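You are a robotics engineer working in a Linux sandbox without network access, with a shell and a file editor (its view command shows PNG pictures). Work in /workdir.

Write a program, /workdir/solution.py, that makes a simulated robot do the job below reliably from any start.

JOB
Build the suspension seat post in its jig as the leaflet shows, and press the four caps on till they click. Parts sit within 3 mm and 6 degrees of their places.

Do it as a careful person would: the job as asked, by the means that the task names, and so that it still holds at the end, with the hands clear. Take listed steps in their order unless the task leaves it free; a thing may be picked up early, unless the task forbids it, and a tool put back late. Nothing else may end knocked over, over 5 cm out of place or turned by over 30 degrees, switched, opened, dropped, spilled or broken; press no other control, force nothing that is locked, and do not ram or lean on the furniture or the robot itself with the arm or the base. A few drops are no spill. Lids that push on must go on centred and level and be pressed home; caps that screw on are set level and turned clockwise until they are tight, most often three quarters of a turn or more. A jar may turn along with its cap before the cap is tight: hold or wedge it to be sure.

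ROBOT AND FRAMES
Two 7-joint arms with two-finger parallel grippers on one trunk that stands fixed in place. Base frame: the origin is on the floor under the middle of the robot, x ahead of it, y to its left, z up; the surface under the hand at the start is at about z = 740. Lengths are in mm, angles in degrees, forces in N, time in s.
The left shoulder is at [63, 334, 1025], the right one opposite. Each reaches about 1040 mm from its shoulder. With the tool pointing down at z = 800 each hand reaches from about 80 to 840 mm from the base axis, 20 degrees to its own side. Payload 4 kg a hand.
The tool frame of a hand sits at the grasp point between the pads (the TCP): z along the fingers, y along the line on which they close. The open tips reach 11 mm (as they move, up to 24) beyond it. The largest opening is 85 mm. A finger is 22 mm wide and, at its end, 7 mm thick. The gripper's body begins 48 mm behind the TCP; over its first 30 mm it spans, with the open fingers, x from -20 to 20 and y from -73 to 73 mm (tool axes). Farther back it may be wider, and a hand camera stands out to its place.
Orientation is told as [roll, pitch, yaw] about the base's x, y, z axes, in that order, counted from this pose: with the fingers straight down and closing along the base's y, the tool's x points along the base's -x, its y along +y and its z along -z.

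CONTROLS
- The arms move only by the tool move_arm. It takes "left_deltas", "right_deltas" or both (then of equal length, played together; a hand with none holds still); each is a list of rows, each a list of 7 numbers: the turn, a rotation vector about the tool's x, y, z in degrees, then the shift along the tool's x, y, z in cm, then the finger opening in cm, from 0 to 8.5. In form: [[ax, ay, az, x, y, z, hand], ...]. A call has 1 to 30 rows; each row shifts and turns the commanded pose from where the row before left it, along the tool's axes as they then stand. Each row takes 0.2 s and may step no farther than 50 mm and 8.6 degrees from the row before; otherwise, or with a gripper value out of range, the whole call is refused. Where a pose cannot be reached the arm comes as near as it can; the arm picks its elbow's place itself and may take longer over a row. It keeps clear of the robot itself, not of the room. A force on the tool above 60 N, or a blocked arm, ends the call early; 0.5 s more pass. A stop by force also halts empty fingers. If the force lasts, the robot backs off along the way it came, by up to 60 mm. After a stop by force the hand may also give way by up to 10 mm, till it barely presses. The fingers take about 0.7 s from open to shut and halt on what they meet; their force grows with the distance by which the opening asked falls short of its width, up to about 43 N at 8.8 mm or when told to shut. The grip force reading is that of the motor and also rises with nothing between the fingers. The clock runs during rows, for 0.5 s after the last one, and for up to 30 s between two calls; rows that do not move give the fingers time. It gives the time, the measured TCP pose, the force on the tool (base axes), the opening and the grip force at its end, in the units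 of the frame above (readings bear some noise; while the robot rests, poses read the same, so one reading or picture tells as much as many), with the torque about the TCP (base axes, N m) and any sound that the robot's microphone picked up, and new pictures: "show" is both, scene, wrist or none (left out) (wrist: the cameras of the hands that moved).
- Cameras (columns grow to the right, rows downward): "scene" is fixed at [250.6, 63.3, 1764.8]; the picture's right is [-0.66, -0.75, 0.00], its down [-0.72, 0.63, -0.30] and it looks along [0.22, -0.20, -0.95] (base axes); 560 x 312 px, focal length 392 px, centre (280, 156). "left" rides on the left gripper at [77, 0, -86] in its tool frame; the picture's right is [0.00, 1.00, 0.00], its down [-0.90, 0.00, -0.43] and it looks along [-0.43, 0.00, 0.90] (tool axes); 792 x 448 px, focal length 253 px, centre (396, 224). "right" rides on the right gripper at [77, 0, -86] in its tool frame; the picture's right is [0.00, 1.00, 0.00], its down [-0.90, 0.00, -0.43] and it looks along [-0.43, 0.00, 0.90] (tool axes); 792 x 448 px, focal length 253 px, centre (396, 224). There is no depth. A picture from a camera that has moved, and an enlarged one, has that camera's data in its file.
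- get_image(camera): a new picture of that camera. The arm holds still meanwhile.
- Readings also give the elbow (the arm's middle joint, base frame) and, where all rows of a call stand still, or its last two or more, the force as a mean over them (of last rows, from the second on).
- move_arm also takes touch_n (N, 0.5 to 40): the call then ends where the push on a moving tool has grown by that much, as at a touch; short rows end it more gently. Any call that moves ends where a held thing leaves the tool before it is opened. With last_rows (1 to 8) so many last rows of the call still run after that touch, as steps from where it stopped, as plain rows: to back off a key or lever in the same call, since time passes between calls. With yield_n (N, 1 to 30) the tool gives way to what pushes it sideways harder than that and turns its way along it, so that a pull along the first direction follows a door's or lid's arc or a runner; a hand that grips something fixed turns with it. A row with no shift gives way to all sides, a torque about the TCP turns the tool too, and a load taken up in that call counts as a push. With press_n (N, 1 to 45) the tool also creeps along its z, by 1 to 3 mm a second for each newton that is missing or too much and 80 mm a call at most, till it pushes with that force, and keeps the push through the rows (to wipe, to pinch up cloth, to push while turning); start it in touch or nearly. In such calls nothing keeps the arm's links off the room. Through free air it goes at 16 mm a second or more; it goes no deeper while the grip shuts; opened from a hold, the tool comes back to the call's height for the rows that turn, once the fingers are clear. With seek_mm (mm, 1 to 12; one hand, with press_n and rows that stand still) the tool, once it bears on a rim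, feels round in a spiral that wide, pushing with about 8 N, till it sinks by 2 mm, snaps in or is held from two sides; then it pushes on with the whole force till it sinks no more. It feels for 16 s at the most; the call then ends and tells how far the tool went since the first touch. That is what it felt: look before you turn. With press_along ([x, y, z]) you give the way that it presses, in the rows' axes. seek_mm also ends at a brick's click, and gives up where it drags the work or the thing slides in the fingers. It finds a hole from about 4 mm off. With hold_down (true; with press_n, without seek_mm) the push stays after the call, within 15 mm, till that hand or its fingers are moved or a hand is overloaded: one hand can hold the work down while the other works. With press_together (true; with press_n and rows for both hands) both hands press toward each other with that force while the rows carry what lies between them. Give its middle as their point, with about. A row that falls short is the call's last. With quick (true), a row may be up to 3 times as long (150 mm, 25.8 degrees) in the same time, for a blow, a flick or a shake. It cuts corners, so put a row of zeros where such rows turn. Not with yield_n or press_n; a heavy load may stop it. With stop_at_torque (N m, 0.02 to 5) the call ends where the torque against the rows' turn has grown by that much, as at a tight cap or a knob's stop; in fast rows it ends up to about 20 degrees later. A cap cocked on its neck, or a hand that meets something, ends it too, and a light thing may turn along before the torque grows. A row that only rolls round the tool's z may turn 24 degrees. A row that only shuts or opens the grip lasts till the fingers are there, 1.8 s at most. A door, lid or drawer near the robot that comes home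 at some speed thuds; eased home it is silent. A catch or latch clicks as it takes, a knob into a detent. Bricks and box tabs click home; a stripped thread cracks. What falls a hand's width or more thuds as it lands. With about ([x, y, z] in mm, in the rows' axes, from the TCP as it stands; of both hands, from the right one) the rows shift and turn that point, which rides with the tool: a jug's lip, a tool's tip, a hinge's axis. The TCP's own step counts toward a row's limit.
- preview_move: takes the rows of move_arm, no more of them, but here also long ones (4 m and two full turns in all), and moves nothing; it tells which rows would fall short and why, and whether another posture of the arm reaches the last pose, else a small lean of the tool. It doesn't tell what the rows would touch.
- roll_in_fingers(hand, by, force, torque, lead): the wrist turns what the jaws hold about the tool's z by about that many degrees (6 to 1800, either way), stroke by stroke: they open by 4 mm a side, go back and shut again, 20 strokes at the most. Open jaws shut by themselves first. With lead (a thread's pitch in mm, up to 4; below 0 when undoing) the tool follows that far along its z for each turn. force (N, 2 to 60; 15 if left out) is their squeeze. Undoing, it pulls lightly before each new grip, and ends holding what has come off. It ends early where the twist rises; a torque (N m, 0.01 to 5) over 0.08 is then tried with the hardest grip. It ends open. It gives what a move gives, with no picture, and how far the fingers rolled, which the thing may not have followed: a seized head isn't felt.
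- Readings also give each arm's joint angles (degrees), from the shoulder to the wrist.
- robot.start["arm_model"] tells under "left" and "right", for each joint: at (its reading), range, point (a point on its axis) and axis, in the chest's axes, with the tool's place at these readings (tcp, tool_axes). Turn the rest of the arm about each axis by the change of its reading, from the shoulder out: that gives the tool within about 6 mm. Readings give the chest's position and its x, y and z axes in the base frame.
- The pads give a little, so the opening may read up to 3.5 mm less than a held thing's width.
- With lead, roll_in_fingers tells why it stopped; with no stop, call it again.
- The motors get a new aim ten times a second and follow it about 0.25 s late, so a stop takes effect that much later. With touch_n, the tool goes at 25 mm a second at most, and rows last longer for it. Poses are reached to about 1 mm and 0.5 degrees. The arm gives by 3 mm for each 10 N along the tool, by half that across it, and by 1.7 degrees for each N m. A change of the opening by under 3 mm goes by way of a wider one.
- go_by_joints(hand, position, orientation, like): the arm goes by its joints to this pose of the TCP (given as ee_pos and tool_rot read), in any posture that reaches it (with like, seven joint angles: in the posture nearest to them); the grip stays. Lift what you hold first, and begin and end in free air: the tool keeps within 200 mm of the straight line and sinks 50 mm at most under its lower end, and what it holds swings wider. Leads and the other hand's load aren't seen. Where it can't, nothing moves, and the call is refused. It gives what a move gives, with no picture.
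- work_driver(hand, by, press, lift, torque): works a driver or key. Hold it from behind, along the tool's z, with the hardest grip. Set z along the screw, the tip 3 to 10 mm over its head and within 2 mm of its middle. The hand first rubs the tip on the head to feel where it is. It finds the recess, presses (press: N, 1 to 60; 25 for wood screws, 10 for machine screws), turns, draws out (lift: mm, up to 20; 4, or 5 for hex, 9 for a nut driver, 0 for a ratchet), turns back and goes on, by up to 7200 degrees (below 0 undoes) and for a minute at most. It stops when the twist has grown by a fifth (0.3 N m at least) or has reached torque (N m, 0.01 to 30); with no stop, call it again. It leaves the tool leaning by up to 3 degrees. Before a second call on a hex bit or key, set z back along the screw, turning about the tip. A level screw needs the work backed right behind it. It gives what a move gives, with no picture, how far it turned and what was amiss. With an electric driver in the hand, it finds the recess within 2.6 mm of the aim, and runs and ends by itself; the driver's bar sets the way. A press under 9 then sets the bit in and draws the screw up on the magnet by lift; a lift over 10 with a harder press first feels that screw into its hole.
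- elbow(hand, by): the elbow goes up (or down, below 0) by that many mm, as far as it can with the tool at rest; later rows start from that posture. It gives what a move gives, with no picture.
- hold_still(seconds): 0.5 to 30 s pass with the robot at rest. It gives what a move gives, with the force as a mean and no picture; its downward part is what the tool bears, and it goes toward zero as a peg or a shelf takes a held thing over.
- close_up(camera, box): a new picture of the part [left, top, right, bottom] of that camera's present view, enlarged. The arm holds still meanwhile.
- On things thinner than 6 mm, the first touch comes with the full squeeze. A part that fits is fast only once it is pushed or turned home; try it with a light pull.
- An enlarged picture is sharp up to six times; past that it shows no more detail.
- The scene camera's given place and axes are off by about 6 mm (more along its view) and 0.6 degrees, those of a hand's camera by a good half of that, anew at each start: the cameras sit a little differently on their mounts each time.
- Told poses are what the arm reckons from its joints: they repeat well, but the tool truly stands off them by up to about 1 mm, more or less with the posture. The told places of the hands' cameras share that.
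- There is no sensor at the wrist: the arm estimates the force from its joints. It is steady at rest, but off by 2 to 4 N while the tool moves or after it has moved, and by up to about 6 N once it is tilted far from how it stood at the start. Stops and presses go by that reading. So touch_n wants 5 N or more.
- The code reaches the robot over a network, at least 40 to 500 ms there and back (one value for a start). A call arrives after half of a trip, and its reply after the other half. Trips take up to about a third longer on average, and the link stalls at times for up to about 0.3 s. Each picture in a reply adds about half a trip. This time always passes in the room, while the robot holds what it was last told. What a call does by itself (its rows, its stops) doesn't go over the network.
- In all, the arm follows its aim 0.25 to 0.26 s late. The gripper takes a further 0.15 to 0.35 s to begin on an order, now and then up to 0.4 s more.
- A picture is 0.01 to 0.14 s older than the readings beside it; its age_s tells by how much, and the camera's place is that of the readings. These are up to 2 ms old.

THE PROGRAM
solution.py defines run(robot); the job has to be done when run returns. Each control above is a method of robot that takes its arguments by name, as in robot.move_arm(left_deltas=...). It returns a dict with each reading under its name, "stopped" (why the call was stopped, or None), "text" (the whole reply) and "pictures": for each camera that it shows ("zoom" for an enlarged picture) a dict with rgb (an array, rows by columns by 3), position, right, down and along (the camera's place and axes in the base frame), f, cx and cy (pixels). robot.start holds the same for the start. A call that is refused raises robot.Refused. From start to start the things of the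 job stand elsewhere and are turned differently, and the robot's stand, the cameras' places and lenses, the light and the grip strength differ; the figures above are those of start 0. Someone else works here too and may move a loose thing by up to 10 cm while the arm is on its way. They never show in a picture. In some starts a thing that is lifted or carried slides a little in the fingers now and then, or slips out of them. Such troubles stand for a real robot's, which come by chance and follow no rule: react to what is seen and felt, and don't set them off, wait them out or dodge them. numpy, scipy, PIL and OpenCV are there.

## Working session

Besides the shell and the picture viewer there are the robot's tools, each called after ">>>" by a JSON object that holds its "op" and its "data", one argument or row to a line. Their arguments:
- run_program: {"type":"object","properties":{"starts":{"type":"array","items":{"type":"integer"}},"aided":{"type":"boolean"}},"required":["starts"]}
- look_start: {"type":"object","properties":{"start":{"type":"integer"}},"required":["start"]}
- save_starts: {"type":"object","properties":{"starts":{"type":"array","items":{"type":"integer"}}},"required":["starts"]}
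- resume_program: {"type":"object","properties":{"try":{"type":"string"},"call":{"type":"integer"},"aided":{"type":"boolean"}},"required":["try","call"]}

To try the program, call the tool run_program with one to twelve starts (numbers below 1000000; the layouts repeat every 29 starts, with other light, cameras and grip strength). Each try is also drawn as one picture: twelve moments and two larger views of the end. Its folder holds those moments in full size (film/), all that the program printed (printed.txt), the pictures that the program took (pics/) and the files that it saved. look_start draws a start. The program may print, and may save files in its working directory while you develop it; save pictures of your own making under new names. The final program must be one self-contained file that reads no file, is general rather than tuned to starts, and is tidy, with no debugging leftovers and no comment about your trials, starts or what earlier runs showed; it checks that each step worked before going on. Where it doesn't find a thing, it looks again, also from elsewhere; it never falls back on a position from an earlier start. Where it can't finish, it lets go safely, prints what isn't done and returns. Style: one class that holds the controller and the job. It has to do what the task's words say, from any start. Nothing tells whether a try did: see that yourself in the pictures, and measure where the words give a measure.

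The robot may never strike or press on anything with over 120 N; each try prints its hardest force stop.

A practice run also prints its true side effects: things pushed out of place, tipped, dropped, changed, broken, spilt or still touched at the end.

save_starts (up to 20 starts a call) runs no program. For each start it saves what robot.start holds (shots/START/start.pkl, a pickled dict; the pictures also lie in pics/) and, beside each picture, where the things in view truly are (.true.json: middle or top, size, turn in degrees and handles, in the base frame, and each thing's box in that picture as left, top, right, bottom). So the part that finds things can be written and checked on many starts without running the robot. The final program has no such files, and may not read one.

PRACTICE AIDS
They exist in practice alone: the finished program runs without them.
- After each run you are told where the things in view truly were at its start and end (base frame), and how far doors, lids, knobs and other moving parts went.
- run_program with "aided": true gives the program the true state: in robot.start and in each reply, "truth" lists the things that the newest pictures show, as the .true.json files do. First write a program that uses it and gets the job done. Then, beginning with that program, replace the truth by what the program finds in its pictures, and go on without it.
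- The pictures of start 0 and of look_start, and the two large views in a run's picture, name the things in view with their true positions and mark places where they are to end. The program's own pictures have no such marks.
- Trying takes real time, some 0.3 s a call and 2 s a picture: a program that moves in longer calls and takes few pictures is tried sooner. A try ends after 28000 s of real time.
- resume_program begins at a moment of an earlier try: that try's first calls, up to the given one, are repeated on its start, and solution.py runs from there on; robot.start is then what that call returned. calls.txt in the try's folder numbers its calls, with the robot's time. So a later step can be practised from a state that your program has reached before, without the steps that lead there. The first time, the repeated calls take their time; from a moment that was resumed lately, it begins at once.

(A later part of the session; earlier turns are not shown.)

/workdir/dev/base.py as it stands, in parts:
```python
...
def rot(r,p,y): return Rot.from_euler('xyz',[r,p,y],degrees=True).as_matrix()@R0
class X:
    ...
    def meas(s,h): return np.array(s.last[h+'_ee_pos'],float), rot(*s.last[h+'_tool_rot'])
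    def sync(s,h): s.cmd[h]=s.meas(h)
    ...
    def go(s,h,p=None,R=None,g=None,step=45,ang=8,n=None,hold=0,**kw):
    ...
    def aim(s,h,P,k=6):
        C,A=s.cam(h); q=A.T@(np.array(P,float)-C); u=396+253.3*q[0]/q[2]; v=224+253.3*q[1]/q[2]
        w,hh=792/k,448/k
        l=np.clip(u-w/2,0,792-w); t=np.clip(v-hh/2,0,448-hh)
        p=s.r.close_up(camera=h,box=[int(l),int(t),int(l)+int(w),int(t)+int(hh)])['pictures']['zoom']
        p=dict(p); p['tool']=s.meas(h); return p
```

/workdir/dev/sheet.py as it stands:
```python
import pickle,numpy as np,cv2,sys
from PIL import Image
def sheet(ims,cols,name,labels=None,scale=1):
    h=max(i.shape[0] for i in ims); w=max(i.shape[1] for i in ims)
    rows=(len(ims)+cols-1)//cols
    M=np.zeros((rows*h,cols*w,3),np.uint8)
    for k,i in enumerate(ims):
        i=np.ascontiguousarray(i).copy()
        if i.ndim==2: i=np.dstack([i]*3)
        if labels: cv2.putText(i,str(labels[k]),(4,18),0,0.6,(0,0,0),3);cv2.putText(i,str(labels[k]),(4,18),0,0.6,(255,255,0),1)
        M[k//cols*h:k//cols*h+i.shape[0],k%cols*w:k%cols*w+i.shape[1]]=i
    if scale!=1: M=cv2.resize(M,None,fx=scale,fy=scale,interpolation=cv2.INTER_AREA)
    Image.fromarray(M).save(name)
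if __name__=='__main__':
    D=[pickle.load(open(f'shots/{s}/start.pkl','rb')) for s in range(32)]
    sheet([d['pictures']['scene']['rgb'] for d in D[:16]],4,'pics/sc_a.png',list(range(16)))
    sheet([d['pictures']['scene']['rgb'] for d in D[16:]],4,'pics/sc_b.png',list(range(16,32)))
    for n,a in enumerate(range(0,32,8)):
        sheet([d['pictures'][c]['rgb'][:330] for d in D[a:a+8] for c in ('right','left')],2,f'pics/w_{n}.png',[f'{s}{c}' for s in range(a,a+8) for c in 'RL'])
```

View /workdir/pics/a.png

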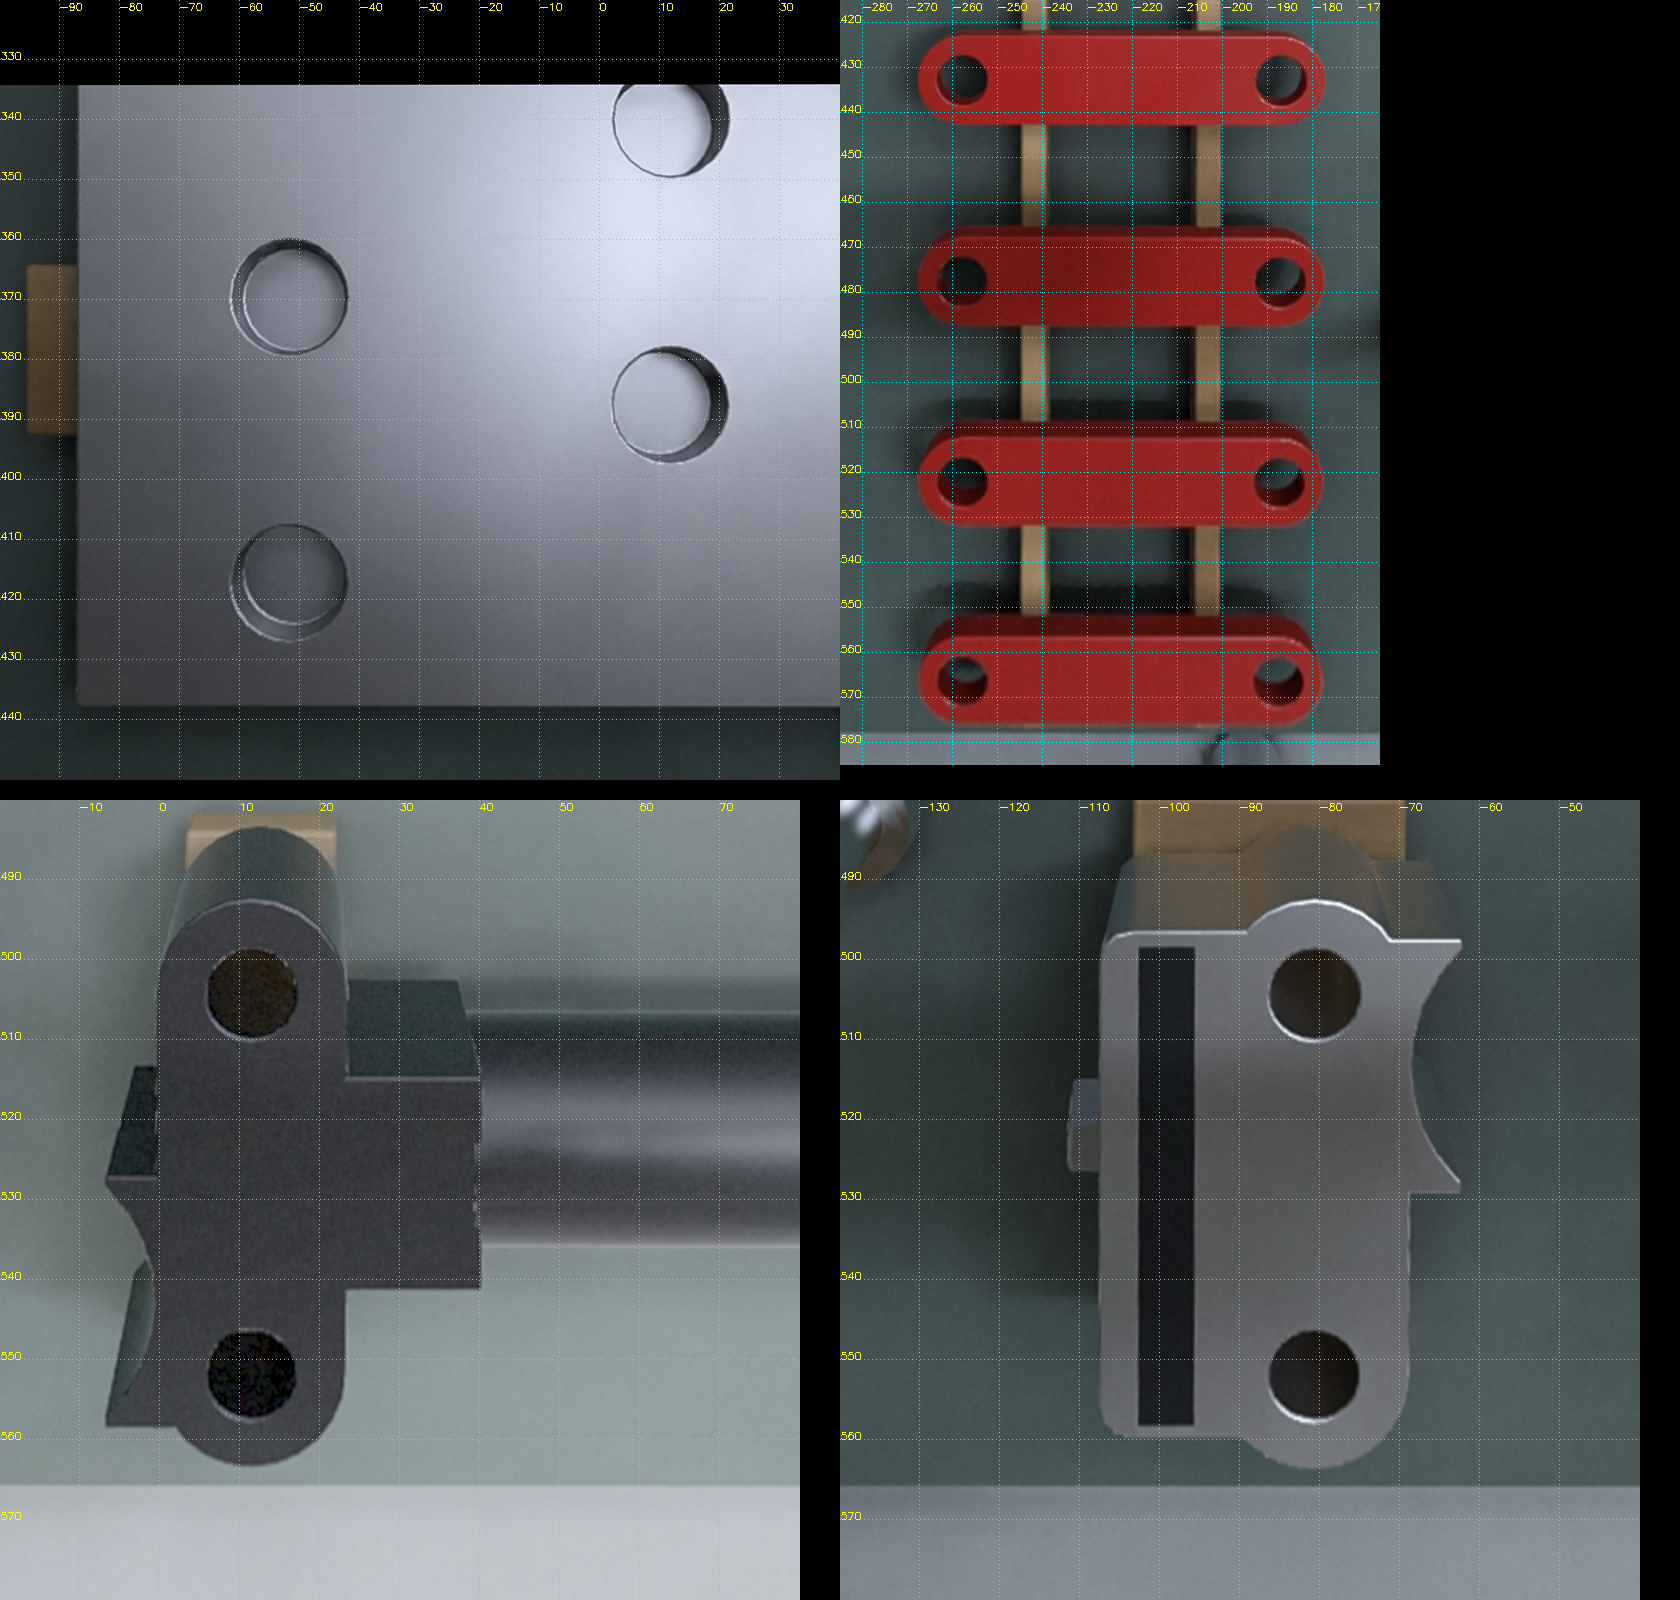

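```bash
cd /workdir; cat > dev/e4.py <<'E'
import time
def run(robot):
    x=X(robot); P={}; J=[]
    def j(h):
        print('   j',x.last[h+'_joint angles'],x.last[h+'_elbow']); 
    x.go('right',[450,-120,900]); j('right')
    for k in range(2):
        x.last=x.r.hold_still(seconds=1); print('hold',x.last['right_ee_pos'],x.last['right_tool_rot'],x.last['right_contact_force'])
    p=np.array([450,-120,900.])
    for d in ([.3,0,0],[.3,0,0],[.3,0,0],[0,.3,0],[0,.3,0],[0,.3,0],[-.5,0,0],[-.5,0,0],[0,-.5,0],[0,-.5,0],[0,0,-.5],[0,0,-.5],[0,0,1],[0,0,-20],[0,0,20]):
        p=p+d; x.go('right',p)
    x.go('right',[450,-120,900])
    print(x.r.preview_move(right_deltas=[[0,0,-90,0,0,0,8.5],[0,0,200,0,0,0,8.5],[0,0,0,-50,0,0,8.5]]))
    # left hand looks sideways at the right one
    x.go('left',[450,250,1000],rot(0,0,90)); j('left')
    x.go('left',[450,200,1000],rot(0,-60,0)@np.eye(3)); j('left')
    x.go('left',[330,40,950],rot(0,-65,-45)); j('left')
    for yaw in (45,135):
        x.go('right',R=rot(0,0,yaw)); j('right')
        for g in (85,40,20,0):
            x.go('right',g=g,hold=4)
            P[f'{yaw}_{g}']=x.aim('left',[450,-120,930],3); P[f'{yaw}_{g}']['other']=x.meas('right')
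        P[f'{yaw}_all']=x.aim('left',[450,-120,1000],1.2); P[f'{yaw}_all']['other']=x.meas('right')
        P[f'{yaw}_tip']=x.aim('left',[450,-120,890],6); P[f'{yaw}_tip']['other']=x.meas('right')
    x.go('left',[400,300,1000],rot(0,0,0))
    x.go('right',[380,60,820],rot(0,0,0),g=0); j('right')
    for g in (0,10,20,40,60,85):
        x.go('right',[380,60,800],g=g,hold=3)
        print(x.go('right',[380,60,770],step=2,touch_n=6)['text'][:60]); x.sync('right')
        x.last=x.r.hold_still(seconds=.5); print('hold',x.last['right_ee_pos'],x.last['right_contact_force'])
        x.go('right',[380,60,800])
    pickle.dump(P,open('shots.pkl','wb'))
E
cat dev/base.py dev/e4.py > solution.py
```

```text
(no output)
```

>>> {"op": "run_program", "data": {
  "starts": [4],
  "aided": true
}}

```text
start 4: the program ran to its end; ended at 90 s after 71 calls; force stops 0; side effects: none; picture: runs/007_start4/film.png
truly, at the start (base frame, mm): pivot pin middle [234.0, 153.0, 745.0], turned -145.0 degrees; red link middle [435.0, -225.0, 763.0], turned -90.0 degrees; pivot pin middle [495.0, -150.0, 777.0], turned -49.0 degrees; red link middle [480.0, -225.0, 763.0], turned -90.0 degrees; pivot pin middle [622.0, -192.0, 765.0], turned 95.0 degrees; red link middle [525.0, -225.0, 763.0], turned -90.0 degrees; pivot pin middle [318.0, -265.0, 777.0], turned -35.0 degrees; red link middle [570.0, -225.0, 763.0], turned -90.0 degrees; seat post middle [530.0, 125.0, 773.0], turned -90.0 degrees; saddle cradle middle [530.0, -90.0, 773.0], turned 90.0 degrees; rubber damper middle [501.0, 375.0, 758.0], turned -51.0 degrees; pin cap middle [302.0, 410.0, 749.0], turned 19.0 degrees; pin cap middle [296.0, 280.0, 758.0], turned -153.0 degrees; pin cap middle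 [446.0, 377.0, 746.0], turned 130.0 degrees; pin cap middle [435.0, 317.0, 758.0], turned -7.0 degrees; post jig middle [380.0, 68.0, 768.0], turned -90.0 degrees
truly, at the end (base frame, mm): pivot pin middle [234.0, 153.0, 745.0], turned -145.0 degrees; red link middle [435.0, -225.0, 763.0], turned -90.0 degrees; pivot pin middle [495.0, -150.0, 777.0], turned -49.0 degrees; red link middle [480.0, -225.0, 763.0], turned -90.0 degrees; pivot pin middle [622.0, -192.0, 765.0], turned 95.0 degrees; red link middle [525.0, -225.0, 763.0], turned -90.0 degrees; pivot pin middle [318.0, -265.0, 777.0], turned -35.0 degrees; red link middle [570.0, -225.0, 763.0], turned -90.0 degrees; seat post middle [529.0, 125.0, 773.0], turned -91.0 degrees; saddle cradle middle [530.0, -90.0, 773.0], turned 90.0 degrees; rubber damper middle [501.0, 375.0, 758.0], turned -51.0 degrees; pin cap middle [302.0, 410.0, 749.0], turned 19.0 degrees; pin cap middle [296.0, 280.0, 758.0], turned -153.0 degrees; pin cap middle [446.0, 377.0, 746.0], turned 130.0 degrees; pin cap middle [435.0, 317.0, 758.0], turned -7.0 degrees; post jig middle [380.0, 68.0, 768.0], turned -90.0 degrees
, -0.3, -44.8] F [1.7, 0.2, 0.9] w 9.9 0.1 stop None
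right t 66.8 want [380  60 800] got [379.4, 60.2, 799.8] [0.2, -0.3, -44.7] F [1.6, 0.2, 0.9] w 20.0 0.2 stop None
right t 68.9 want [380  60 770] got [379.8, 60.3, 789.8] [0.1, -0.3, -44.7] F [-0.3, -1.6, 1.1] w 20.0 0.4 stop stopped in row 8 (right hand): the force on the tool changed by as much as was asked; the commanded pose now lies on the row's line, as far along as the tool got
time: 68.9
left_ee_pos: [307.3, 427.8, 1057.8]
left_tool_rot
hold [379.8, 60.4, 789.9] [-0.3, -0.2, 1.0]
right t 70.8 want [380  60 800] got [379.6, 60.1, 800.1] [0.2, -0.3, -44.8] F [-0.2, -0.7, 1.2] w 20.0 0.0 stop None
right t 72.5 want [380  60 800] got [379.5, 60.0, 800.0] [0.2, -0.3, -44.8] F [0.4, -0.5, 1.1] w 40.0 0.0 stop None
right t 74.9 want [380  60 770] got [380.2, 59.9, 788.2] [0.1, -0.2, -44.7] F [0.5, -0.4, 1.4] w 40.0 0.3 stop stopped in row 9 (right hand): the force on the tool changed by as much as was asked; the commanded pose now lies on the row's line, as far along as the tool got
time: 74.9
left_ee_pos: [307.3, 427.8, 1057.8]
left_tool_rot
hold [380.2, 60.0, 788.2] [0.2, -0.3, 0.8]
right t 76.7 want [380  60 800] got [379.7, 59.4, 800.1] [0.2, -0.3, -44.8] F [0.6, -1.5, -0.1] w 40.0 0.0 stop None
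right t 78.5 want [380  60 800] got [379.6, 59.7, 800.4] [0.2, -0.3, -44.8] F [0.9, -1.3, -0.2] w 60.1 0.1 stop None
right t 81.2 want [380  60 770] got [379.9, 60.5, 784.5] [0.1, -0.2, -44.8] F [0.5, -0.1, 1.2] w 60.1 0.4 stop stopped in row 11 (right hand): the force on the tool changed by as much as was asked; the commanded pose now lies on the row's line, as far along as the tool got
time: 81.2
left_ee_pos: [307.3, 427.8, 1057.8]
left_tool_rot
hold [379.2, 59.8, 784.7] [1.2, 0.2, -0.2]
right t 83.1 want [380  60 800] got [380.5, 59.1, 800.7] [0.2, -0.2, -44.8] F [0.4, -0.4, -0.2] w 60.1 0.0 stop None
right t 84.8 want [380  60 800] got [379.8, 59.5, 800.1] [0.2, -0.3, -44.8] F [-0.2, -0.8, -0.1] w 84.8 0.0 stop None
right t 88.4 want [380  60 770] got [379.6, 59.3, 776.8] [0.1, -0.2, -44.8] F [0.2, 0.0, 1.8] w 85.3 0.9 stop stopped in row 15 (right hand): the force on the tool changed by as much as was asked; the commanded pose now lies on the row's line, as far along as the tool got
time: 88.4
left_ee_pos: [307.3, 427.8, 1057.8]
left_tool_rot
hold [379.7, 59.3, 776.9] [-0.1, -0.1, 1.3]
right t 90.2 want [380  60 800] got [380.9, 59.8, 800.1] [0.3, -0.2, -44.8] F [-0.7, -0.5, -0.5] w 84.8 0.0 stop None
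```

```bash
cd /workdir; cat $(ls -d runs/* | tail -1)/printed.txt | cut -c1-900
```

```text
right t 1.6 want [ 450 -120  900] got [449.3, -119.6, 900.0] [-0.1, 0.2, -0.1] F [-0.6, -0.2, -0.8] w 85.3 0.1 stop None
   j [-2.7, 36.3, -48.3, 98.6, 30.9, 59.6, 123.5] [304.9, -348.9, 1366.9]
hold [449.5, -120.1, 899.9] [0.0, 0.0, 0.0] [-0.3, -0.4, -1.1]
hold [449.4, -120.1, 899.8] [0.0, 0.0, 0.0] [-0.4, -0.3, -1.5]
right t 5.5 want [ 450.3 -120.   900. ] got [450.3, -119.6, 899.6] [0.0, 0.0, -0.1] F [0.3, 0.0, -1.2] w 85.3 0.1 stop None
right t 6.2 want [ 450.6 -120.   900. ] got [450.1, -119.8, 899.8] [0.0, 0.0, -0.1] F [-0.2, -0.8, -0.7] w 85.3 0.1 stop None
right t 7.0 want [ 450.9 -120.   900. ] got [450.1, -119.8, 899.7] [0.0, 0.0, -0.1] F [-0.4, -1.2, -0.6] w 85.3 0.1 stop None
right t 7.8 want [ 450.9 -119.7  900. ] got [450.6, -119.5, 899.6] [0.0, 0.1, 0.0] F [0.1, -0.3, -0.3] w 85.3 0.2 stop None
right t 8.5 want [ 450.9 -119.4  900. ] got [450.6, -119.6, 899.9] [0.0, 0.0, -0.1] F [1.0, 0.0, 0.1] w 85.3 0.1 stop None
right t 9.3 want [ 450.9 -119.1  900. ] got [450.6, -119.6, 899.9] [0.0, 0.0, -0.1] F [1.4, 0.0, 0.0] w 85.3 0.2 stop None
right t 10.1 want [ 450.4 -119.1  900. ] got [450.0, -118.7, 899.8] [0.0, 0.0, -0.1] F [1.8, -0.5, -0.1] w 85.3 0.1 stop None
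right t 10.8 want [ 449.9 -119.1  900. ] got [450.1, -118.8, 899.9] [0.0, 0.0, -0.1] F [1.6, -0.5, -0.1] w 85.3 0.0 stop None
right t 11.6 want [ 449.9 -119.6  900. ] got [449.5, -119.1, 900.2] [0.0, 0.0, 0.0] F [0.7, -1.6, -0.1] w 85.3 0.1 stop None
right t 12.4 want [ 449.9 -120.1  900. ] got [450.0, -119.6, 899.9] [0.0, 0.0, -0.1] F [0.4, -0.7, 0.5] w 85.3 0.1 stop None
right t 13.1 want [ 449.9 -120.1  899.5] got [450.0, -119.6, 900.0] [0.0, 0.0, -0.1] F [0.7, -0.4, 0.2] w 85.3 0.0 stop None
right t 13.9 want [ 449.9 -120.1  899. ] got [450.1, -119.8, 898.7] [0.0, 0.0, -0.1] F [0.7, -0.6, 1.8] w 85.3 0.1 stop None
right t 14.7 want [ 449.9 -120.1  900. ] got [449.9, -119.9, 899.9] [0.0, 0.0, -0.1] F [0.1, 0.3, 0.6] w 85.3 0.0 stop None
right t 15.4 want [ 449.9 -120.1  880. ] got [449.5, -120.4, 879.4] [-0.1, 0.1, 0.0] F [1.4, -1.0, 0.2] w 85.3 0.0 stop None
right t 16.2 want [ 449.9 -120.1  900. ] got [449.8, -120.3, 900.0] [0.0, 0.0, -0.1] F [1.1, -0.5, -0.1] w 85.3 0.1 stop None
right t 16.9 want [ 450 -120  900] got [449.8, -120.3, 899.6] [0.0, 0.0, -0.1] F [1.2, -0.6, -0.7] w 85.3 0.0 stop None
{'stopped': None, 'text': 'every row is in reach', 'every row is in reach': '', 'truth': [{'name': 'pivot pin', 'centre': [234.0, 153.0, 745.0], 'size': [18.0, 18.0, 51.0], 'yaw': -145.0, 'tilt': 102, 'foot_top_z': [729.0, 760.0]}, {'name': 'red link', 'centre': [435.0, -225.0, 763.0], 'size': [90.0, 20.0, 5.0], 'yaw': -90.0, 'tilt': 0, 'foot_top_z': [761.0, 766.0]}, {'name': 'pivot pin', 'centre': [495.0, -150.0, 777.0], 'size': [18.0, 18.0, 51.0], 'yaw': -49.0, 'tilt': 0, 'foot_top_z': [752.0, 803.0]}, {'name': 'red link', 'centre': [480.0, -225.0, 763.0], 'size': [90.0, 20.0, 5.0], 'yaw': -90.0, 'tilt': 0, 'foot_top_z': [761.0, 766.0]}, {'name': 'pivot pin', 'centre':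 [622.0, -192.0, 765.0], 'size': [18.0, 18.0, 51.0], 'yaw': 95.0, 'tilt': 0, 'foot_top_z': [740.0, 791.0]}, {'name': 'red link', 'centre': [525.0, -225.0, 763.0], 'size': [90.0, 20.0, 5.0], 'yaw': -90.0, 'tilt': 0, 'foot_
left t 20.0 want [ 450  250 1000] got [449.7, 249.7, 999.3] [0.1, -0.1, 89.8] F [-0.8, 1.6, -0.8] w 85.3 0.1 stop None
   j [-18.7, 19.7, -40.7, 96.9, 13.7, 68.6, 64.8] [187.9, 380.9, 1422.1]
left t 23.4 want [ 450  200 1000] got [450.0, 202.1, 999.6] [-4.2, -57.5, 7.6] F [0.4, 1.7, 1.8] w 85.3 0.0 stop None
   j [0.7, 11.1, -52.1, 144.9, 106.5, 52.8, 33.0] [136.0, 337.1, 1439.1]
left t 24.3 want [330  40 950] got [449.5, 200.8, 999.4] [-4.2, -57.5, 7.2] F [0.3, 1.7, 2.4] w 85.3 0.1 stop None
   j [-5.0, 13.2, -59.5, 144.9, 106.2, 55.6, 33.8] [150.1, 346.0, 1436.1]
right t 26.0 want [ 450. -120.  900.] got [449.7, -120.3, 899.5] [0.2, -0.1, 45.0] F [-0.2, -0.2, -0.2] w 85.3 0.0 stop None
   j [-8.5, 41.5, -60.1, 98.7, 39.6, 63.8, 161.1] [330.8, -379.1, 1342.9]
right t 27.6 want [ 450. -120.  900.] got [449.9, -120.3, 899.7] [0.1, -0.1, 44.9] F [0.9, -0.9, -0.1] w 85.3 0.1 stop None
right t 30.1 want [ 450. -120.  900.] got [449.9, -120.3, 899.7] [0.1, -0.1, 44.9] F [1.4, -0.6, -0.8] w 40.3 0.0 stop None
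right t 32.1 want [ 450. -120.  900.] got [449.9, -120.3, 899.7] [0.1, -0.1, 44.9] F [1.2, -0.4, -0.2] w 20.3 0.2 stop None
right t 34.2 want [ 450. -120.  900.] got [449.9, -120.2, 899.7] [0.1, -0.1, 44.9] F [1.2, -0.4, -0.1] w 0.0 24.6 stop None
right t 36.9 want [ 450. -120.  900.] got [448.7, -119.9, 899.6] [0.0, -0.1, 90.4] F [0.1, 0.8, -0.8] w 0.0 24.8 stop None
   j [-6.9, 86.2, -118.7, 98.8, 81.0, 117.5, 175.3] [475.0, -395.1, 1058.0]
right t 39.4 want [ 450. -120.  900.] got [448.6, -119.8, 899.8] [-0.1, 0.0, 90.5] F [1.2, -0.3, -1.0] w 85.3 0.0 stop None
right t 41.9 want [ 450. -120.  900.] got [448.6, -119.8, 899.8] [-0.1, 0.0, 90.5] F [0.8, -0.4, -1.2] w 40.3 0.0 stop None
right t 44.0 want [ 450. -120.  900.] got [448.6, -119.8, 899.8] [-0.1, 0.0, 90.5] F [0.6, -0.7, -1.1] w 20.3 0.1 stop None
right t 46.0 want [ 450. -120.  900.] got [448.6, -119.8, 899.8] [-0.1, 0.0, 90.5] F [1.1, -0.8, -1.2] w 0.0 22.0 stop None
left t 50.3 want [ 400  300 1000] got [307.7, 427.5, 1058.0] [3.3, 6.8, 48.8] F [-0.9, 0.5, 0.1] w 85.3 0.0 stop None
right t 54.2 want [380  60 820] got [526.4, 57.8, 819.6] [-0.3, -0.2, -44.4] F [0.8, -1.1, -0.6] w 0.0 22.3 stop None
   j [13.2, 76.7, -82.7, 65.2, 74.9, 89.5, 58.1] [460.2, -248.0, 1128.0]
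right t 55.6 want [380  60 800] got [525.5, 58.0, 810.5] [0.3, -0.4, -44.8] F [-1.7, -3.7, 16.9] w 0.0 21.1 stop None
right t 56.9 want [380  60 770] got [525.3, 57.8, 810.6] [0.0, -0.2, -44.8] F [0.7, -1.1, 1.5] w 0.0 21.9 stop stopped in row 3 (right hand): the force on the tool changed by as much as was asked; the commanded pose now lies on the row's line, as far along as the tool got
time: 56.9
left_ee_pos: [307.3, 427.8, 1057.8]
left_tool_rot
hold [525.5, 58.0, 810.6] [0.7, -0.6, 1.0]
right t 59.3 want [380  60 800] got [379.8, 59.3, 799.7] [0.3, -0.4, -44.8] F [1.3, 0.4, -0.5] w 0.0 22.8 stop None
right t 61.0 want [380  60 800] got [379.9, 59.5, 799.5] [0.1, -0.3, -44.8] F [0.8, -0.9, -0.7] w 9.9 0.0 stop None
right t 63.2 want [380  60 770] got [380.7, 59.3, 789.9] [0.1, -0.2, -44.7] F [1.3, -1.2, 1.0] w 9.9 0.6 stop stopped in row 8 (right hand): the force on the tool changed by as much as was asked; the commanded pose now lies on the row's line, as far along as the tool got
time: 63.2
left_ee_pos: [307.3, 427.8, 1057.8]
left_tool_rot
hold [380.8, 59.4, 789.9] [1.7, -1.2, 0.4]
right t 65.0 want [380  60 800] got [379.5, 60.1, 799.9] [0.2, -0.3, -44.8] F [1.7, 0.2, 0.9] w 9.9 0.1 stop None
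right t 66.8 want [380  60 800] got [379.4, 60.2, 799.8] [0.2, -0.3, -44.7] F [1.6, 0.2, 0.9] w 20.0 0.2 stop None
right t 68.9 want [380  60 770] got [379.8, 60.3, 789.8] [0.1, -0.3, -44.7] F [-0.3, -1.6, 1.1] w 20.0 0.4 stop stopped in row 8 (right hand): the force on the tool changed by as much as was asked; the commanded pose now lies on the row's line, as far along as the tool got
time: 68.9
left_ee_pos: [307.3, 427.8, 1057.8]
left_tool_rot
hold [379.8, 60.4, 789.9] [-0.3, -0.2, 1.0]
right t 70.8 want [380  60 800] got [379.6, 60.1, 800.1] [0.2, -0.3, -44.8] F [-0.2, -0.7, 1.2] w 20.0 0.0 stop None
right t 72.5 want [380  60 800] got [379.5, 60.0, 800.0] [0.2, -0.3, -44.8] F [0.4, -0.5, 1.1] w 40.0 0.0 stop None
right t 74.9 want [380  60 770] got [380.2, 59.9, 788.2] [0.1, -0.2, -44.7] F [0.5, -0.4, 1.4] w 40.0 0.3 stop stopped in row 9 (right hand): the force on the tool changed by as much as was asked; the commanded pose now lies on the row's line, as far along as the tool got
time: 74.9
left_ee_pos: [307.3, 427.8, 1057.8]
left_tool_rot
hold [380.2, 60.0, 788.2] [0.2, -0.3, 0.8]
right t 76.7 want [380  60 800] got [379.7, 59.4, 800.1] [0.2, -0.3, -44.8] F [0.6, -1.5, -0.1] w 40.0 0.0 stop None
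right t 78.5 want [380  60 800] got [379.6, 59.7, 800.4] [0.2, -0.3, -44.8] F [0.9, -1.3, -0.2] w 60.1 0.1 stop None
right t 81.2 want [380  60 770] got [379.9, 60.5, 784.5] [0.1, -0.2, -44.8] F [0.5, -0.1, 1.2] w 60.1 0.4 stop stopped in row 11 (right hand): the force on the tool changed by as much as was asked; the commanded pose now lies on the row's line, as far along as the tool got
time: 81.2
left_ee_pos: [307.3, 427.8, 1057.8]
left_tool_rot
hold [379.2, 59.8, 784.7] [1.2, 0.2, -0.2]
right t 83.1 want [380  60 800] got [380.5, 59.1, 800.7] [0.2, -0.2, -44.8] F [0.4, -0.4, -0.2] w 60.1 0.0 stop None
right t 84.8 want [380  60 800] got [379.8, 59.5, 800.1] [0.2, -0.3, -44.8] F [-0.2, -0.8, -0.1] w 84.8 0.0 stop None
right t 88.4 want [380  60 770] got [379.6, 59.3, 776.8] [0.1, -0.2, -44.8] F [0.2, 0.0, 1.8] w 85.3 0.9 stop stopped in row 15 (right hand): the force on the tool changed by as much as was asked; the commanded pose now lies on the row's line, as far along as the tool got
time: 88.4
left_ee_pos: [307.3, 427.8, 1057.8]
left_tool_rot
hold [379.7, 59.3, 776.9] [-0.1, -0.1, 1.3]
right t 90.2 want [380  60 800] got [380.9, 59.8, 800.1] [0.3, -0.2, -44.8] F [-0.7, -0.5, -0.5] w 84.8 0.0 stop None
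```

```bash
cd /workdir; python3 - <<'E'
import sys; sys.path.insert(0,'dev')
from sheet import *; from ortho import *
P=pickle.load(open('runs/007_start4/shots.pkl','rb'))
K=[k for k in P]
sheet([P[k]['rgb'] for k in K],3,'pics/a.png',K,scale=.7)
E
```

```text
(no output)
```

View /workdir/pics/a.png

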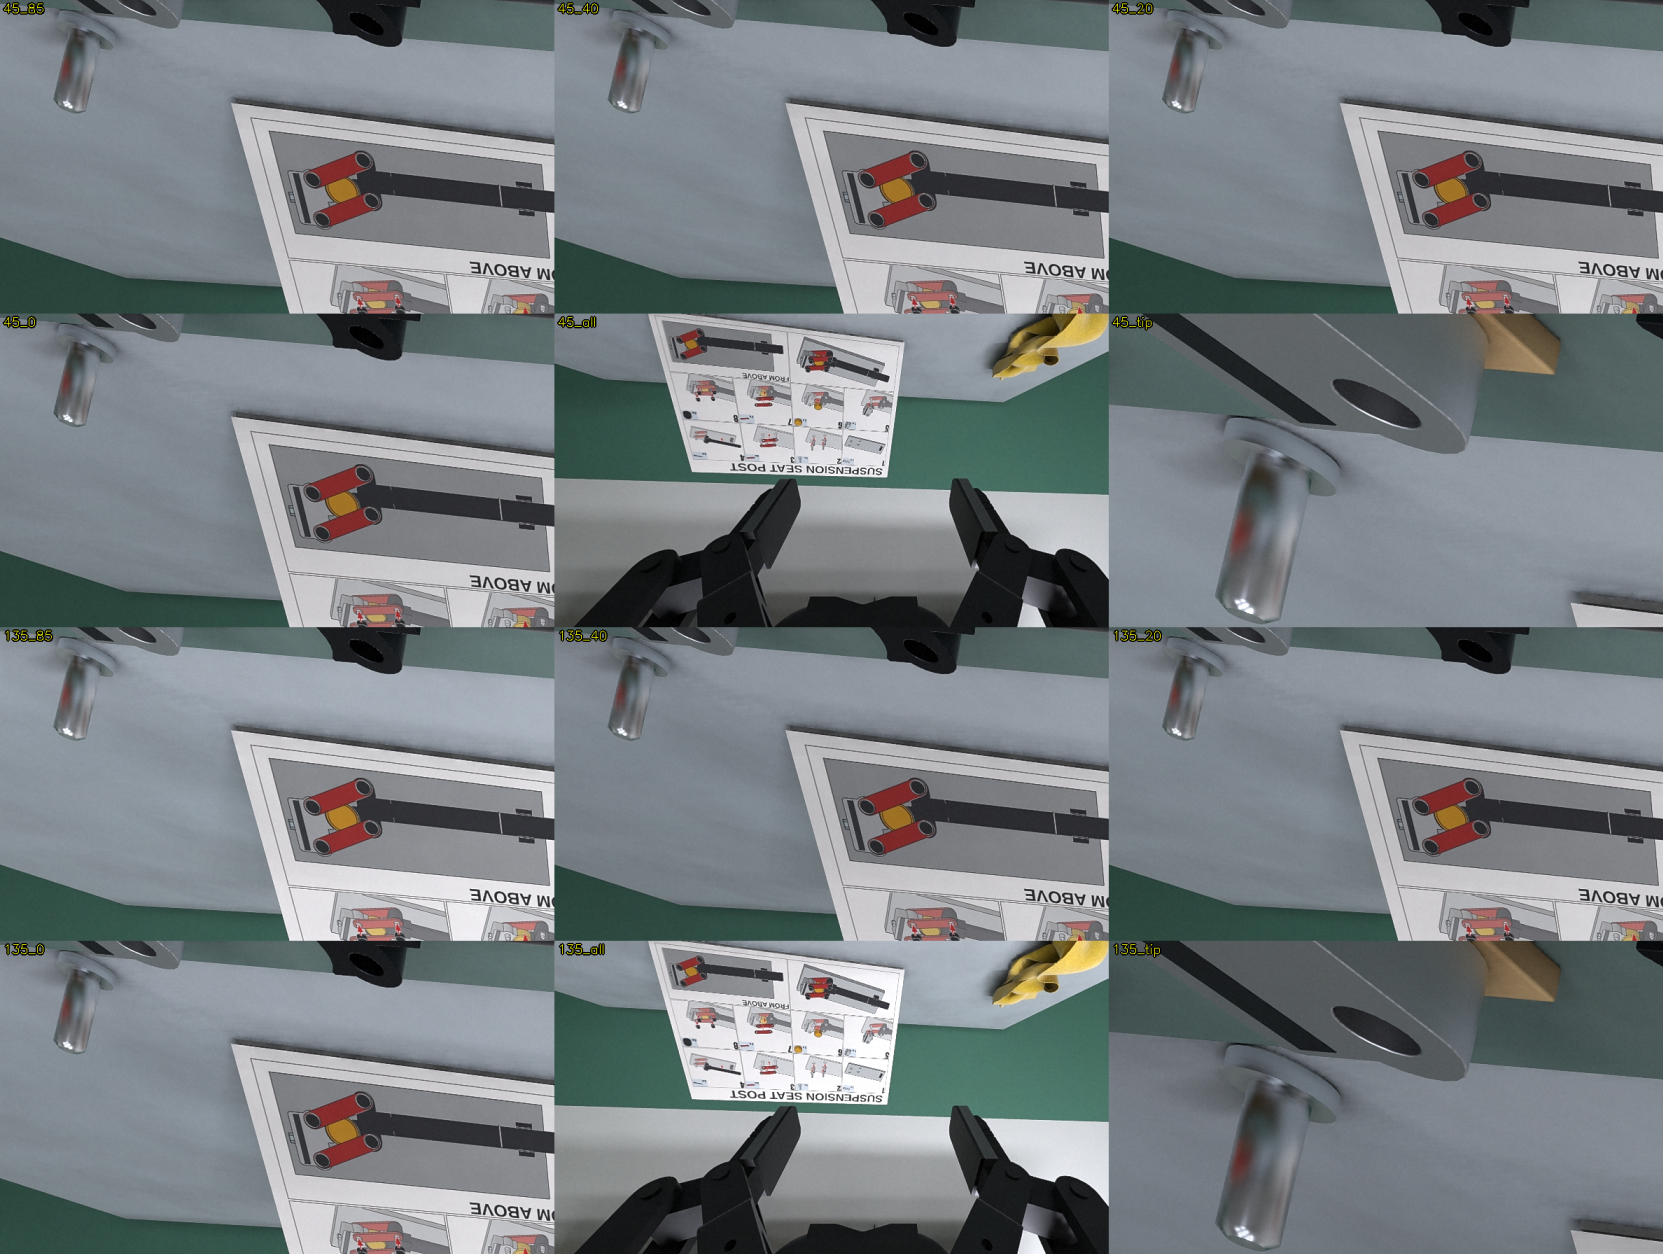

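```bash
cd /workdir; cat > dev/base.py <<'E'
import numpy as np, json, pickle, time
from scipy.spatial.transform import Rotation as Rot
R0=np.diag([-1.,1.,-1.])
def rot(r,p,y): return Rot.from_euler('xyz',[r,p,y],degrees=True).as_matrix()@R0
def ori(yaw,tilt=0): return rot(0,tilt,yaw)   # tilt>0: camera up
def rod(a,t):
    K=np.array([[0,-a[2],a[1]],[a[2],0,-a[0]],[-a[1],a[0],0]]); return np.eye(3)+np.sin(t)*K+(1-np.cos(t))*K@K
class Kin:
    def __init__(s,start,h):
        m=start['arm_model'][h]; s.h=h
        A=np.array(start['chest axes']).T; c=np.array(start['chest position'])
        s.at=np.radians(m['at']); s.lim=np.radians(m['range']); s.pt=np.array(m['point'])@A.T+c; s.ax=np.array(m['axis'])@A.T
        s.ax/=np.linalg.norm(s.ax,axis=1)[:,None]
        s.p=A@m['tcp']+c; s.R=rot(*start[h+'_tool_rot']); s.sg=1 if h=='right' else -1
    def fk(s,q):
        R=np.eye(3); t=np.zeros(3); P=[];W=[]
        for i in range(7):
            P.append(R@s.pt[i]+t); W.append(R@s.ax[i])
            Q=rod(s.ax[i],q[i]-s.at[i]); t=t+R@(s.pt[i]-Q@s.pt[i]); R=R@Q
        p=R@s.p+t; P=np.array(P);W=np.array(W)
        return p,R@s.R,np.vstack([np.cross(W,p-P).T/300,W.T]),P
    def ik(s,p,R,q=None):
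        w=p-309*R[:,2]-s.pt[1]; az=np.arctan2(w[1],w[0])
        yaw=np.arctan2(-R[0,1],R[1,1])
        q0=np.array([s.sg*az,.6,0,1.4,0,1.2,(s.sg*(yaw-az))%(2*np.pi)-np.pi])
        q=q0.copy() if q is None else q.copy()
        for it in range(60):
            pc,Rc,J,P=s.fk(q); e=np.r_[(p-pc)/300,Rot.from_matrix(R@Rc.T).as_rotvec()]
            Ji=J.T@np.linalg.inv(J@J.T+1e-3*np.eye(6))
            pull=np.zeros(7); pull[2]=-q[2]*.5
            mid=s.lim.mean(1); half=(s.lim[:,1]-s.lim[:,0])/2; over=np.maximum(0,abs(q-mid)-(half-.35))
            pull-=2*over*np.sign(q-mid)
            d=Ji@e+(pull-Ji@J@pull)*(it<40)
            q+=d*min(1,.4/abs(d).max())
            if abs(d).max()<1e-3: break
        return q,np.linalg.norm(e),np.degrees(np.minimum(q-s.lim[:,0],s.lim[:,1]-q).min())
class X:
    def __init__(s,robot):
        s.r=robot; s.last=robot.start; s.cmd={}; s.grip={}; s.k={}
        for h in ('left','right'):
            s.sync(h); s.grip[h]=min(85,s.last[h+'_gripper_width'])
            if 'arm_model' in robot.start: s.k[h]=Kin(robot.start,h)
    def meas(s,h): return np.array(s.last[h+'_ee_pos'],float), rot(*s.last[h+'_tool_rot'])
    def sync(s,h): s.cmd[h]=s.meas(h)
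    def rows(s,h,p,R,g,step=45,ang=8,n=None,about=None):
        p0,Ra=s.cmd[h]; p=np.array(p,float); a=np.zeros(3) if about is None else np.array(about,float)
        rv=Rot.from_matrix(Ra.T@R).as_rotvec()
        n=n or max(1,int(np.ceil(max(np.linalg.norm(p-p0)/step,np.degrees(np.linalg.norm(rv))/ang))))
        out=[];Rc=Ra;pc=p0
        for i in range(n):
            Rn=Rc@Rot.from_rotvec(rv/n).as_matrix(); u=(i+1)/n
            pn=(p0+Ra@a)*(1-u)+(p+R@a)*u-Rn@a
            out.append([*map(float,np.degrees(rv/n)),*map(float,Rc.T@(pn-pc)/10),g/10]); Rc=Rn;pc=pn
        s.cmd[h]=(p,R); s.grip[h]=g
        return out
    def tell(s,h,p):
        L=s.last
        extra=[l for l in L['text'].split('\n') if not l.startswith(('left_','right_','time','chest','left j','right j','stopped'))]
        print(h[0],'t',L['time'],'want',np.round(p,1),'got',L[h+'_ee_pos'],L[h+'_tool_rot'],'F',L[h+'_contact_force'],'w',L[h+'_gripper_width'],L[h+'_gripper_force'],'STOP '+L['stopped'][:70] if L['stopped'] else '',extra or '')
    def go(s,h,p=None,R=None,g=None,step=45,ang=8,n=None,hold=0,about=None,**kw):
        p=s.cmd[h][0] if p is None else p; R=s.cmd[h][1] if R is None else R; g=s.grip[h] if g is None else g
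        rows=s.rows(h,p,R,g,step,ang,n,about)+[[0,0,0,0,0,0,g/10]]*hold
        for i in range(0,len(rows),30):
            s.last=s.r.move_arm(**{h+'_deltas':rows[i:i+30]},**kw)
            if s.last['stopped']: break
        pm,Rm=s.meas(h)
        if s.last['stopped'] or 'press_n' in kw or (np.linalg.norm(pm-p)>2.5 and np.linalg.norm(s.last[h+'_contact_force'])<6) or Rot.from_matrix(Rm.T@R).magnitude()>.03: s.sync(h)
        s.tell(h,p); return s.last
    def fine(s,h,p,R=None):
        R=s.cmd[h][1] if R is None else R; p=np.array(p,float)
        s.go(h,p,R)
        if np.linalg.norm(s.meas(h)[0]-p)>.7: s.sync(h); s.go(h,p,R)
    def jump(s,h,p,R):
        p=np.array(p,float); q,e,m=s.k[h].ik(p,R)
        s.last=s.r.go_by_joints(hand=h,position=list(map(float,p)),orientation=list(map(float,Rot.from_matrix(R@R0).as_euler('xyz',degrees=True))),like=list(map(float,np.degrees(q))))
        s.cmd[h]=(p,R); s.tell(h,p); print('   ik',np.degrees(q).round(),round(e,4),round(m),'real',s.last[h+'_joint angles'])
    def cam(s,h):
        p,R=s.meas(h)
        c,sn=0.9031,0.4294
        return p+R@np.array([77,0,-86.]),R@np.array([[0,1,0],[-c,0,-sn],[-sn,0,c]]).T
    def aim(s,h,P,k=6):
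        C,A=s.cam(h); q=A.T@(np.array(P,float)-C); u=396+253.3*q[0]/q[2]; v=224+253.3*q[1]/q[2]
        w,hh=792/k,448/k
        l=np.clip(u-w/2,0,792-w); t=np.clip(v-hh/2,0,448-hh)
        r=s.r.close_up(camera=h,box=[int(l),int(t),int(l)+int(w),int(t)+int(hh)])
        p=dict(r['pictures']['zoom']); p['tool']=s.meas(h); p['truth']=r.get('truth'); p['width']=s.last[h+'_gripper_width']; return p
E
cat > dev/e5.py <<'E'
def run(robot):
    x=X(robot); P={}
    x.jump('right',[450,-120,880],ori(-90))
    x.jump('left',[450,130,950],ori(-90+360,0))
    x.go('left',R=ori(90+180,-30))
    x.jump('left',[450,80,960],ori(90,65+25))
    for yaw in (-90,-180):
        x.go('right',R=ori(yaw))
        for g in (85,40,20):
            x.go('right',g=g)
            k=f'{yaw}_{g}'; P[k]=x.aim('left',[450,-120,910],2.5); P[k]['other']=x.meas('right')
        k=f'{yaw}_all';P[k]=x.aim('left',[450,-120,980],1); P[k]['other']=x.meas('right')
    x.jump('left',[400,400,1000],ori(90))
    x.jump('right',[380,80,830],ori(-90))
    for tilt in (-25,0,30,55):
        x.go('right',[380,80,800],ori(-90,tilt),g=18)
        x.go('right',[380,80,770],step=2,touch_n=6)
        x.go('right',[380,80,800])
        print(x.last['right_joint angles'],np.degrees(x.k['right'].ik(*x.cmd['right'])[0]).round())
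    pickle.dump(P,open('shots.pkl','wb'))
E
python3 - <<'E'
import sys; sys.path.insert(0,'dev')
from base import *
d=pickle.load(open('shots/4/start.pkl','rb'))
K={h:Kin(d,h) for h in ('left','right')}
print(ori(0,30).round(2))
for h,p,R in [('right',[450,-120,880],ori(-90)),('left',[450,130,950],ori(270)),('left',[450,130,950],ori(270,-30)),('left',[450,80,960],ori(90,90)),('left',[450,80,960],ori(90,65)),('left',[400,400,1000],ori(90))]+[('right',[380,80,790],ori(-90,t)) for t in (-25,0,30,55)]+[('right',[380,80,790],ori(-180,t)) for t in (-25,0,30,55)]:
    t=time.time(); q,e,m=K[h].ik(np.array(p,float),R); print(h,p,R[:,2].round(2),np.degrees(q).round(),round(e,4),round(m),K[h].fk(q)[3][3].round(),round(time.time()-t,3))
E
```

```text
[[-0.87  0.   -0.5 ]
 [ 0.    1.    0.  ]
 [ 0.5   0.   -0.87]]
right [450, -120, 880] [ 0.  0. -1.] [ 28.  29.  -0. 101.   0.  50.  62.] 0.0006 44 [ 242. -239. 1393.] 0.002
left [450, 130, 950] [ 0.  0. -1.] [  27.   23.   -0.   96.    0.   61. -117.] 0.0 49 [ 208.  261. 1412.] 0.002
left [450, 130, 950] [-0.   -0.5  -0.87] [  6.  21.  -0. 109. -38.  53. -72.] 0.0 36 [ 209.  319. 1418.] 0.004
left [450, 80, 960] [-0. -1. -0.] [-15.  55.  -9. 116. -79.  85. 169.] 0.0009 6 [ 391.  425. 1267.] 0.007
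left [450, 80, 960] [-0.   -0.91 -0.42] [ -5.  35.  -0. 117. -74.  70. 150.] 0.0 25 [ 302.  355. 1368.] 0.006
left [400, 400, 1000] [ 0.  0. -1.] [-12.   8.  -0. 106.   0.  65. 102.] 0.0 39 [ 119.  348. 1441.] 0.002
right [380, 80, 790] [ 0.   -0.42 -0.91] [59. 59.  0. 63. 13. 80. 26.] 0.0 37 [ 250.  -21. 1238.] 0.004
right [380, 80, 790] [ 0.  0. -1.] [52. 45.  0. 90. -0. 45. 38.] 0.0 55 [ 248.  -99. 1322.] 0.002
right [380, 80, 790] [-0.    0.5  -0.87] [ 38.  41.  -1. 114. -77.  23. 124.] 0.0 31 [ 280. -164. 1342.] 0.015
right [380, 80, 790] [-0.    0.82 -0.57] [ 16.  54. -13. 123.  66. -44.   1.] 0.0 22 [ 386. -241. 1275.] 0.013
right [380, 80, 790] [-0.42 -0.   -0.91] [ 42.  57.  -0.  68. -17.  74. -35.] 0.0 43 [ 326.  -97. 1253.] 0.005
right [380, 80, 790] [ 0.  0. -1.] [ 52.  45.   0.  90.   0.  45. -52.] 0.0 55 [ 248.  -99. 1322.] 0.001
right [380, 80, 790] [ 0.5   0.   -0.87] [  68.   43.    0.  107.   60.   32. -121.] 0.0 38 [ 172.  -65. 1332.] 0.009
right [380, 80, 790] [ 0.82  0.   -0.57] [  81.   54.    1.  112.   89.   53. -163.] 0.0007 12 [ 118.    5. 1273.] 0.012
```

```bash
cd /workdir; python3 - <<'E'
import re
s=open('dev/e5.py').read()
s=s.replace("""    x.jump('left',[450,130,950],ori(-90+360,0))
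    x.go('left',R=ori(90+180,-30))
    x.jump('left',[450,80,960],ori(90,65+25))
""","""    x.jump('left',[450,20,950],ori(270,-64.6))
""").replace("ori(-90,tilt)","ori(-160,tilt)").replace("[380,80,830],ori(-90)","[380,80,830],ori(-160)")
open('dev/e5.py','w').write(s)
E
cat dev/base.py dev/e5.py > solution.py
```

```text
(no output)
```

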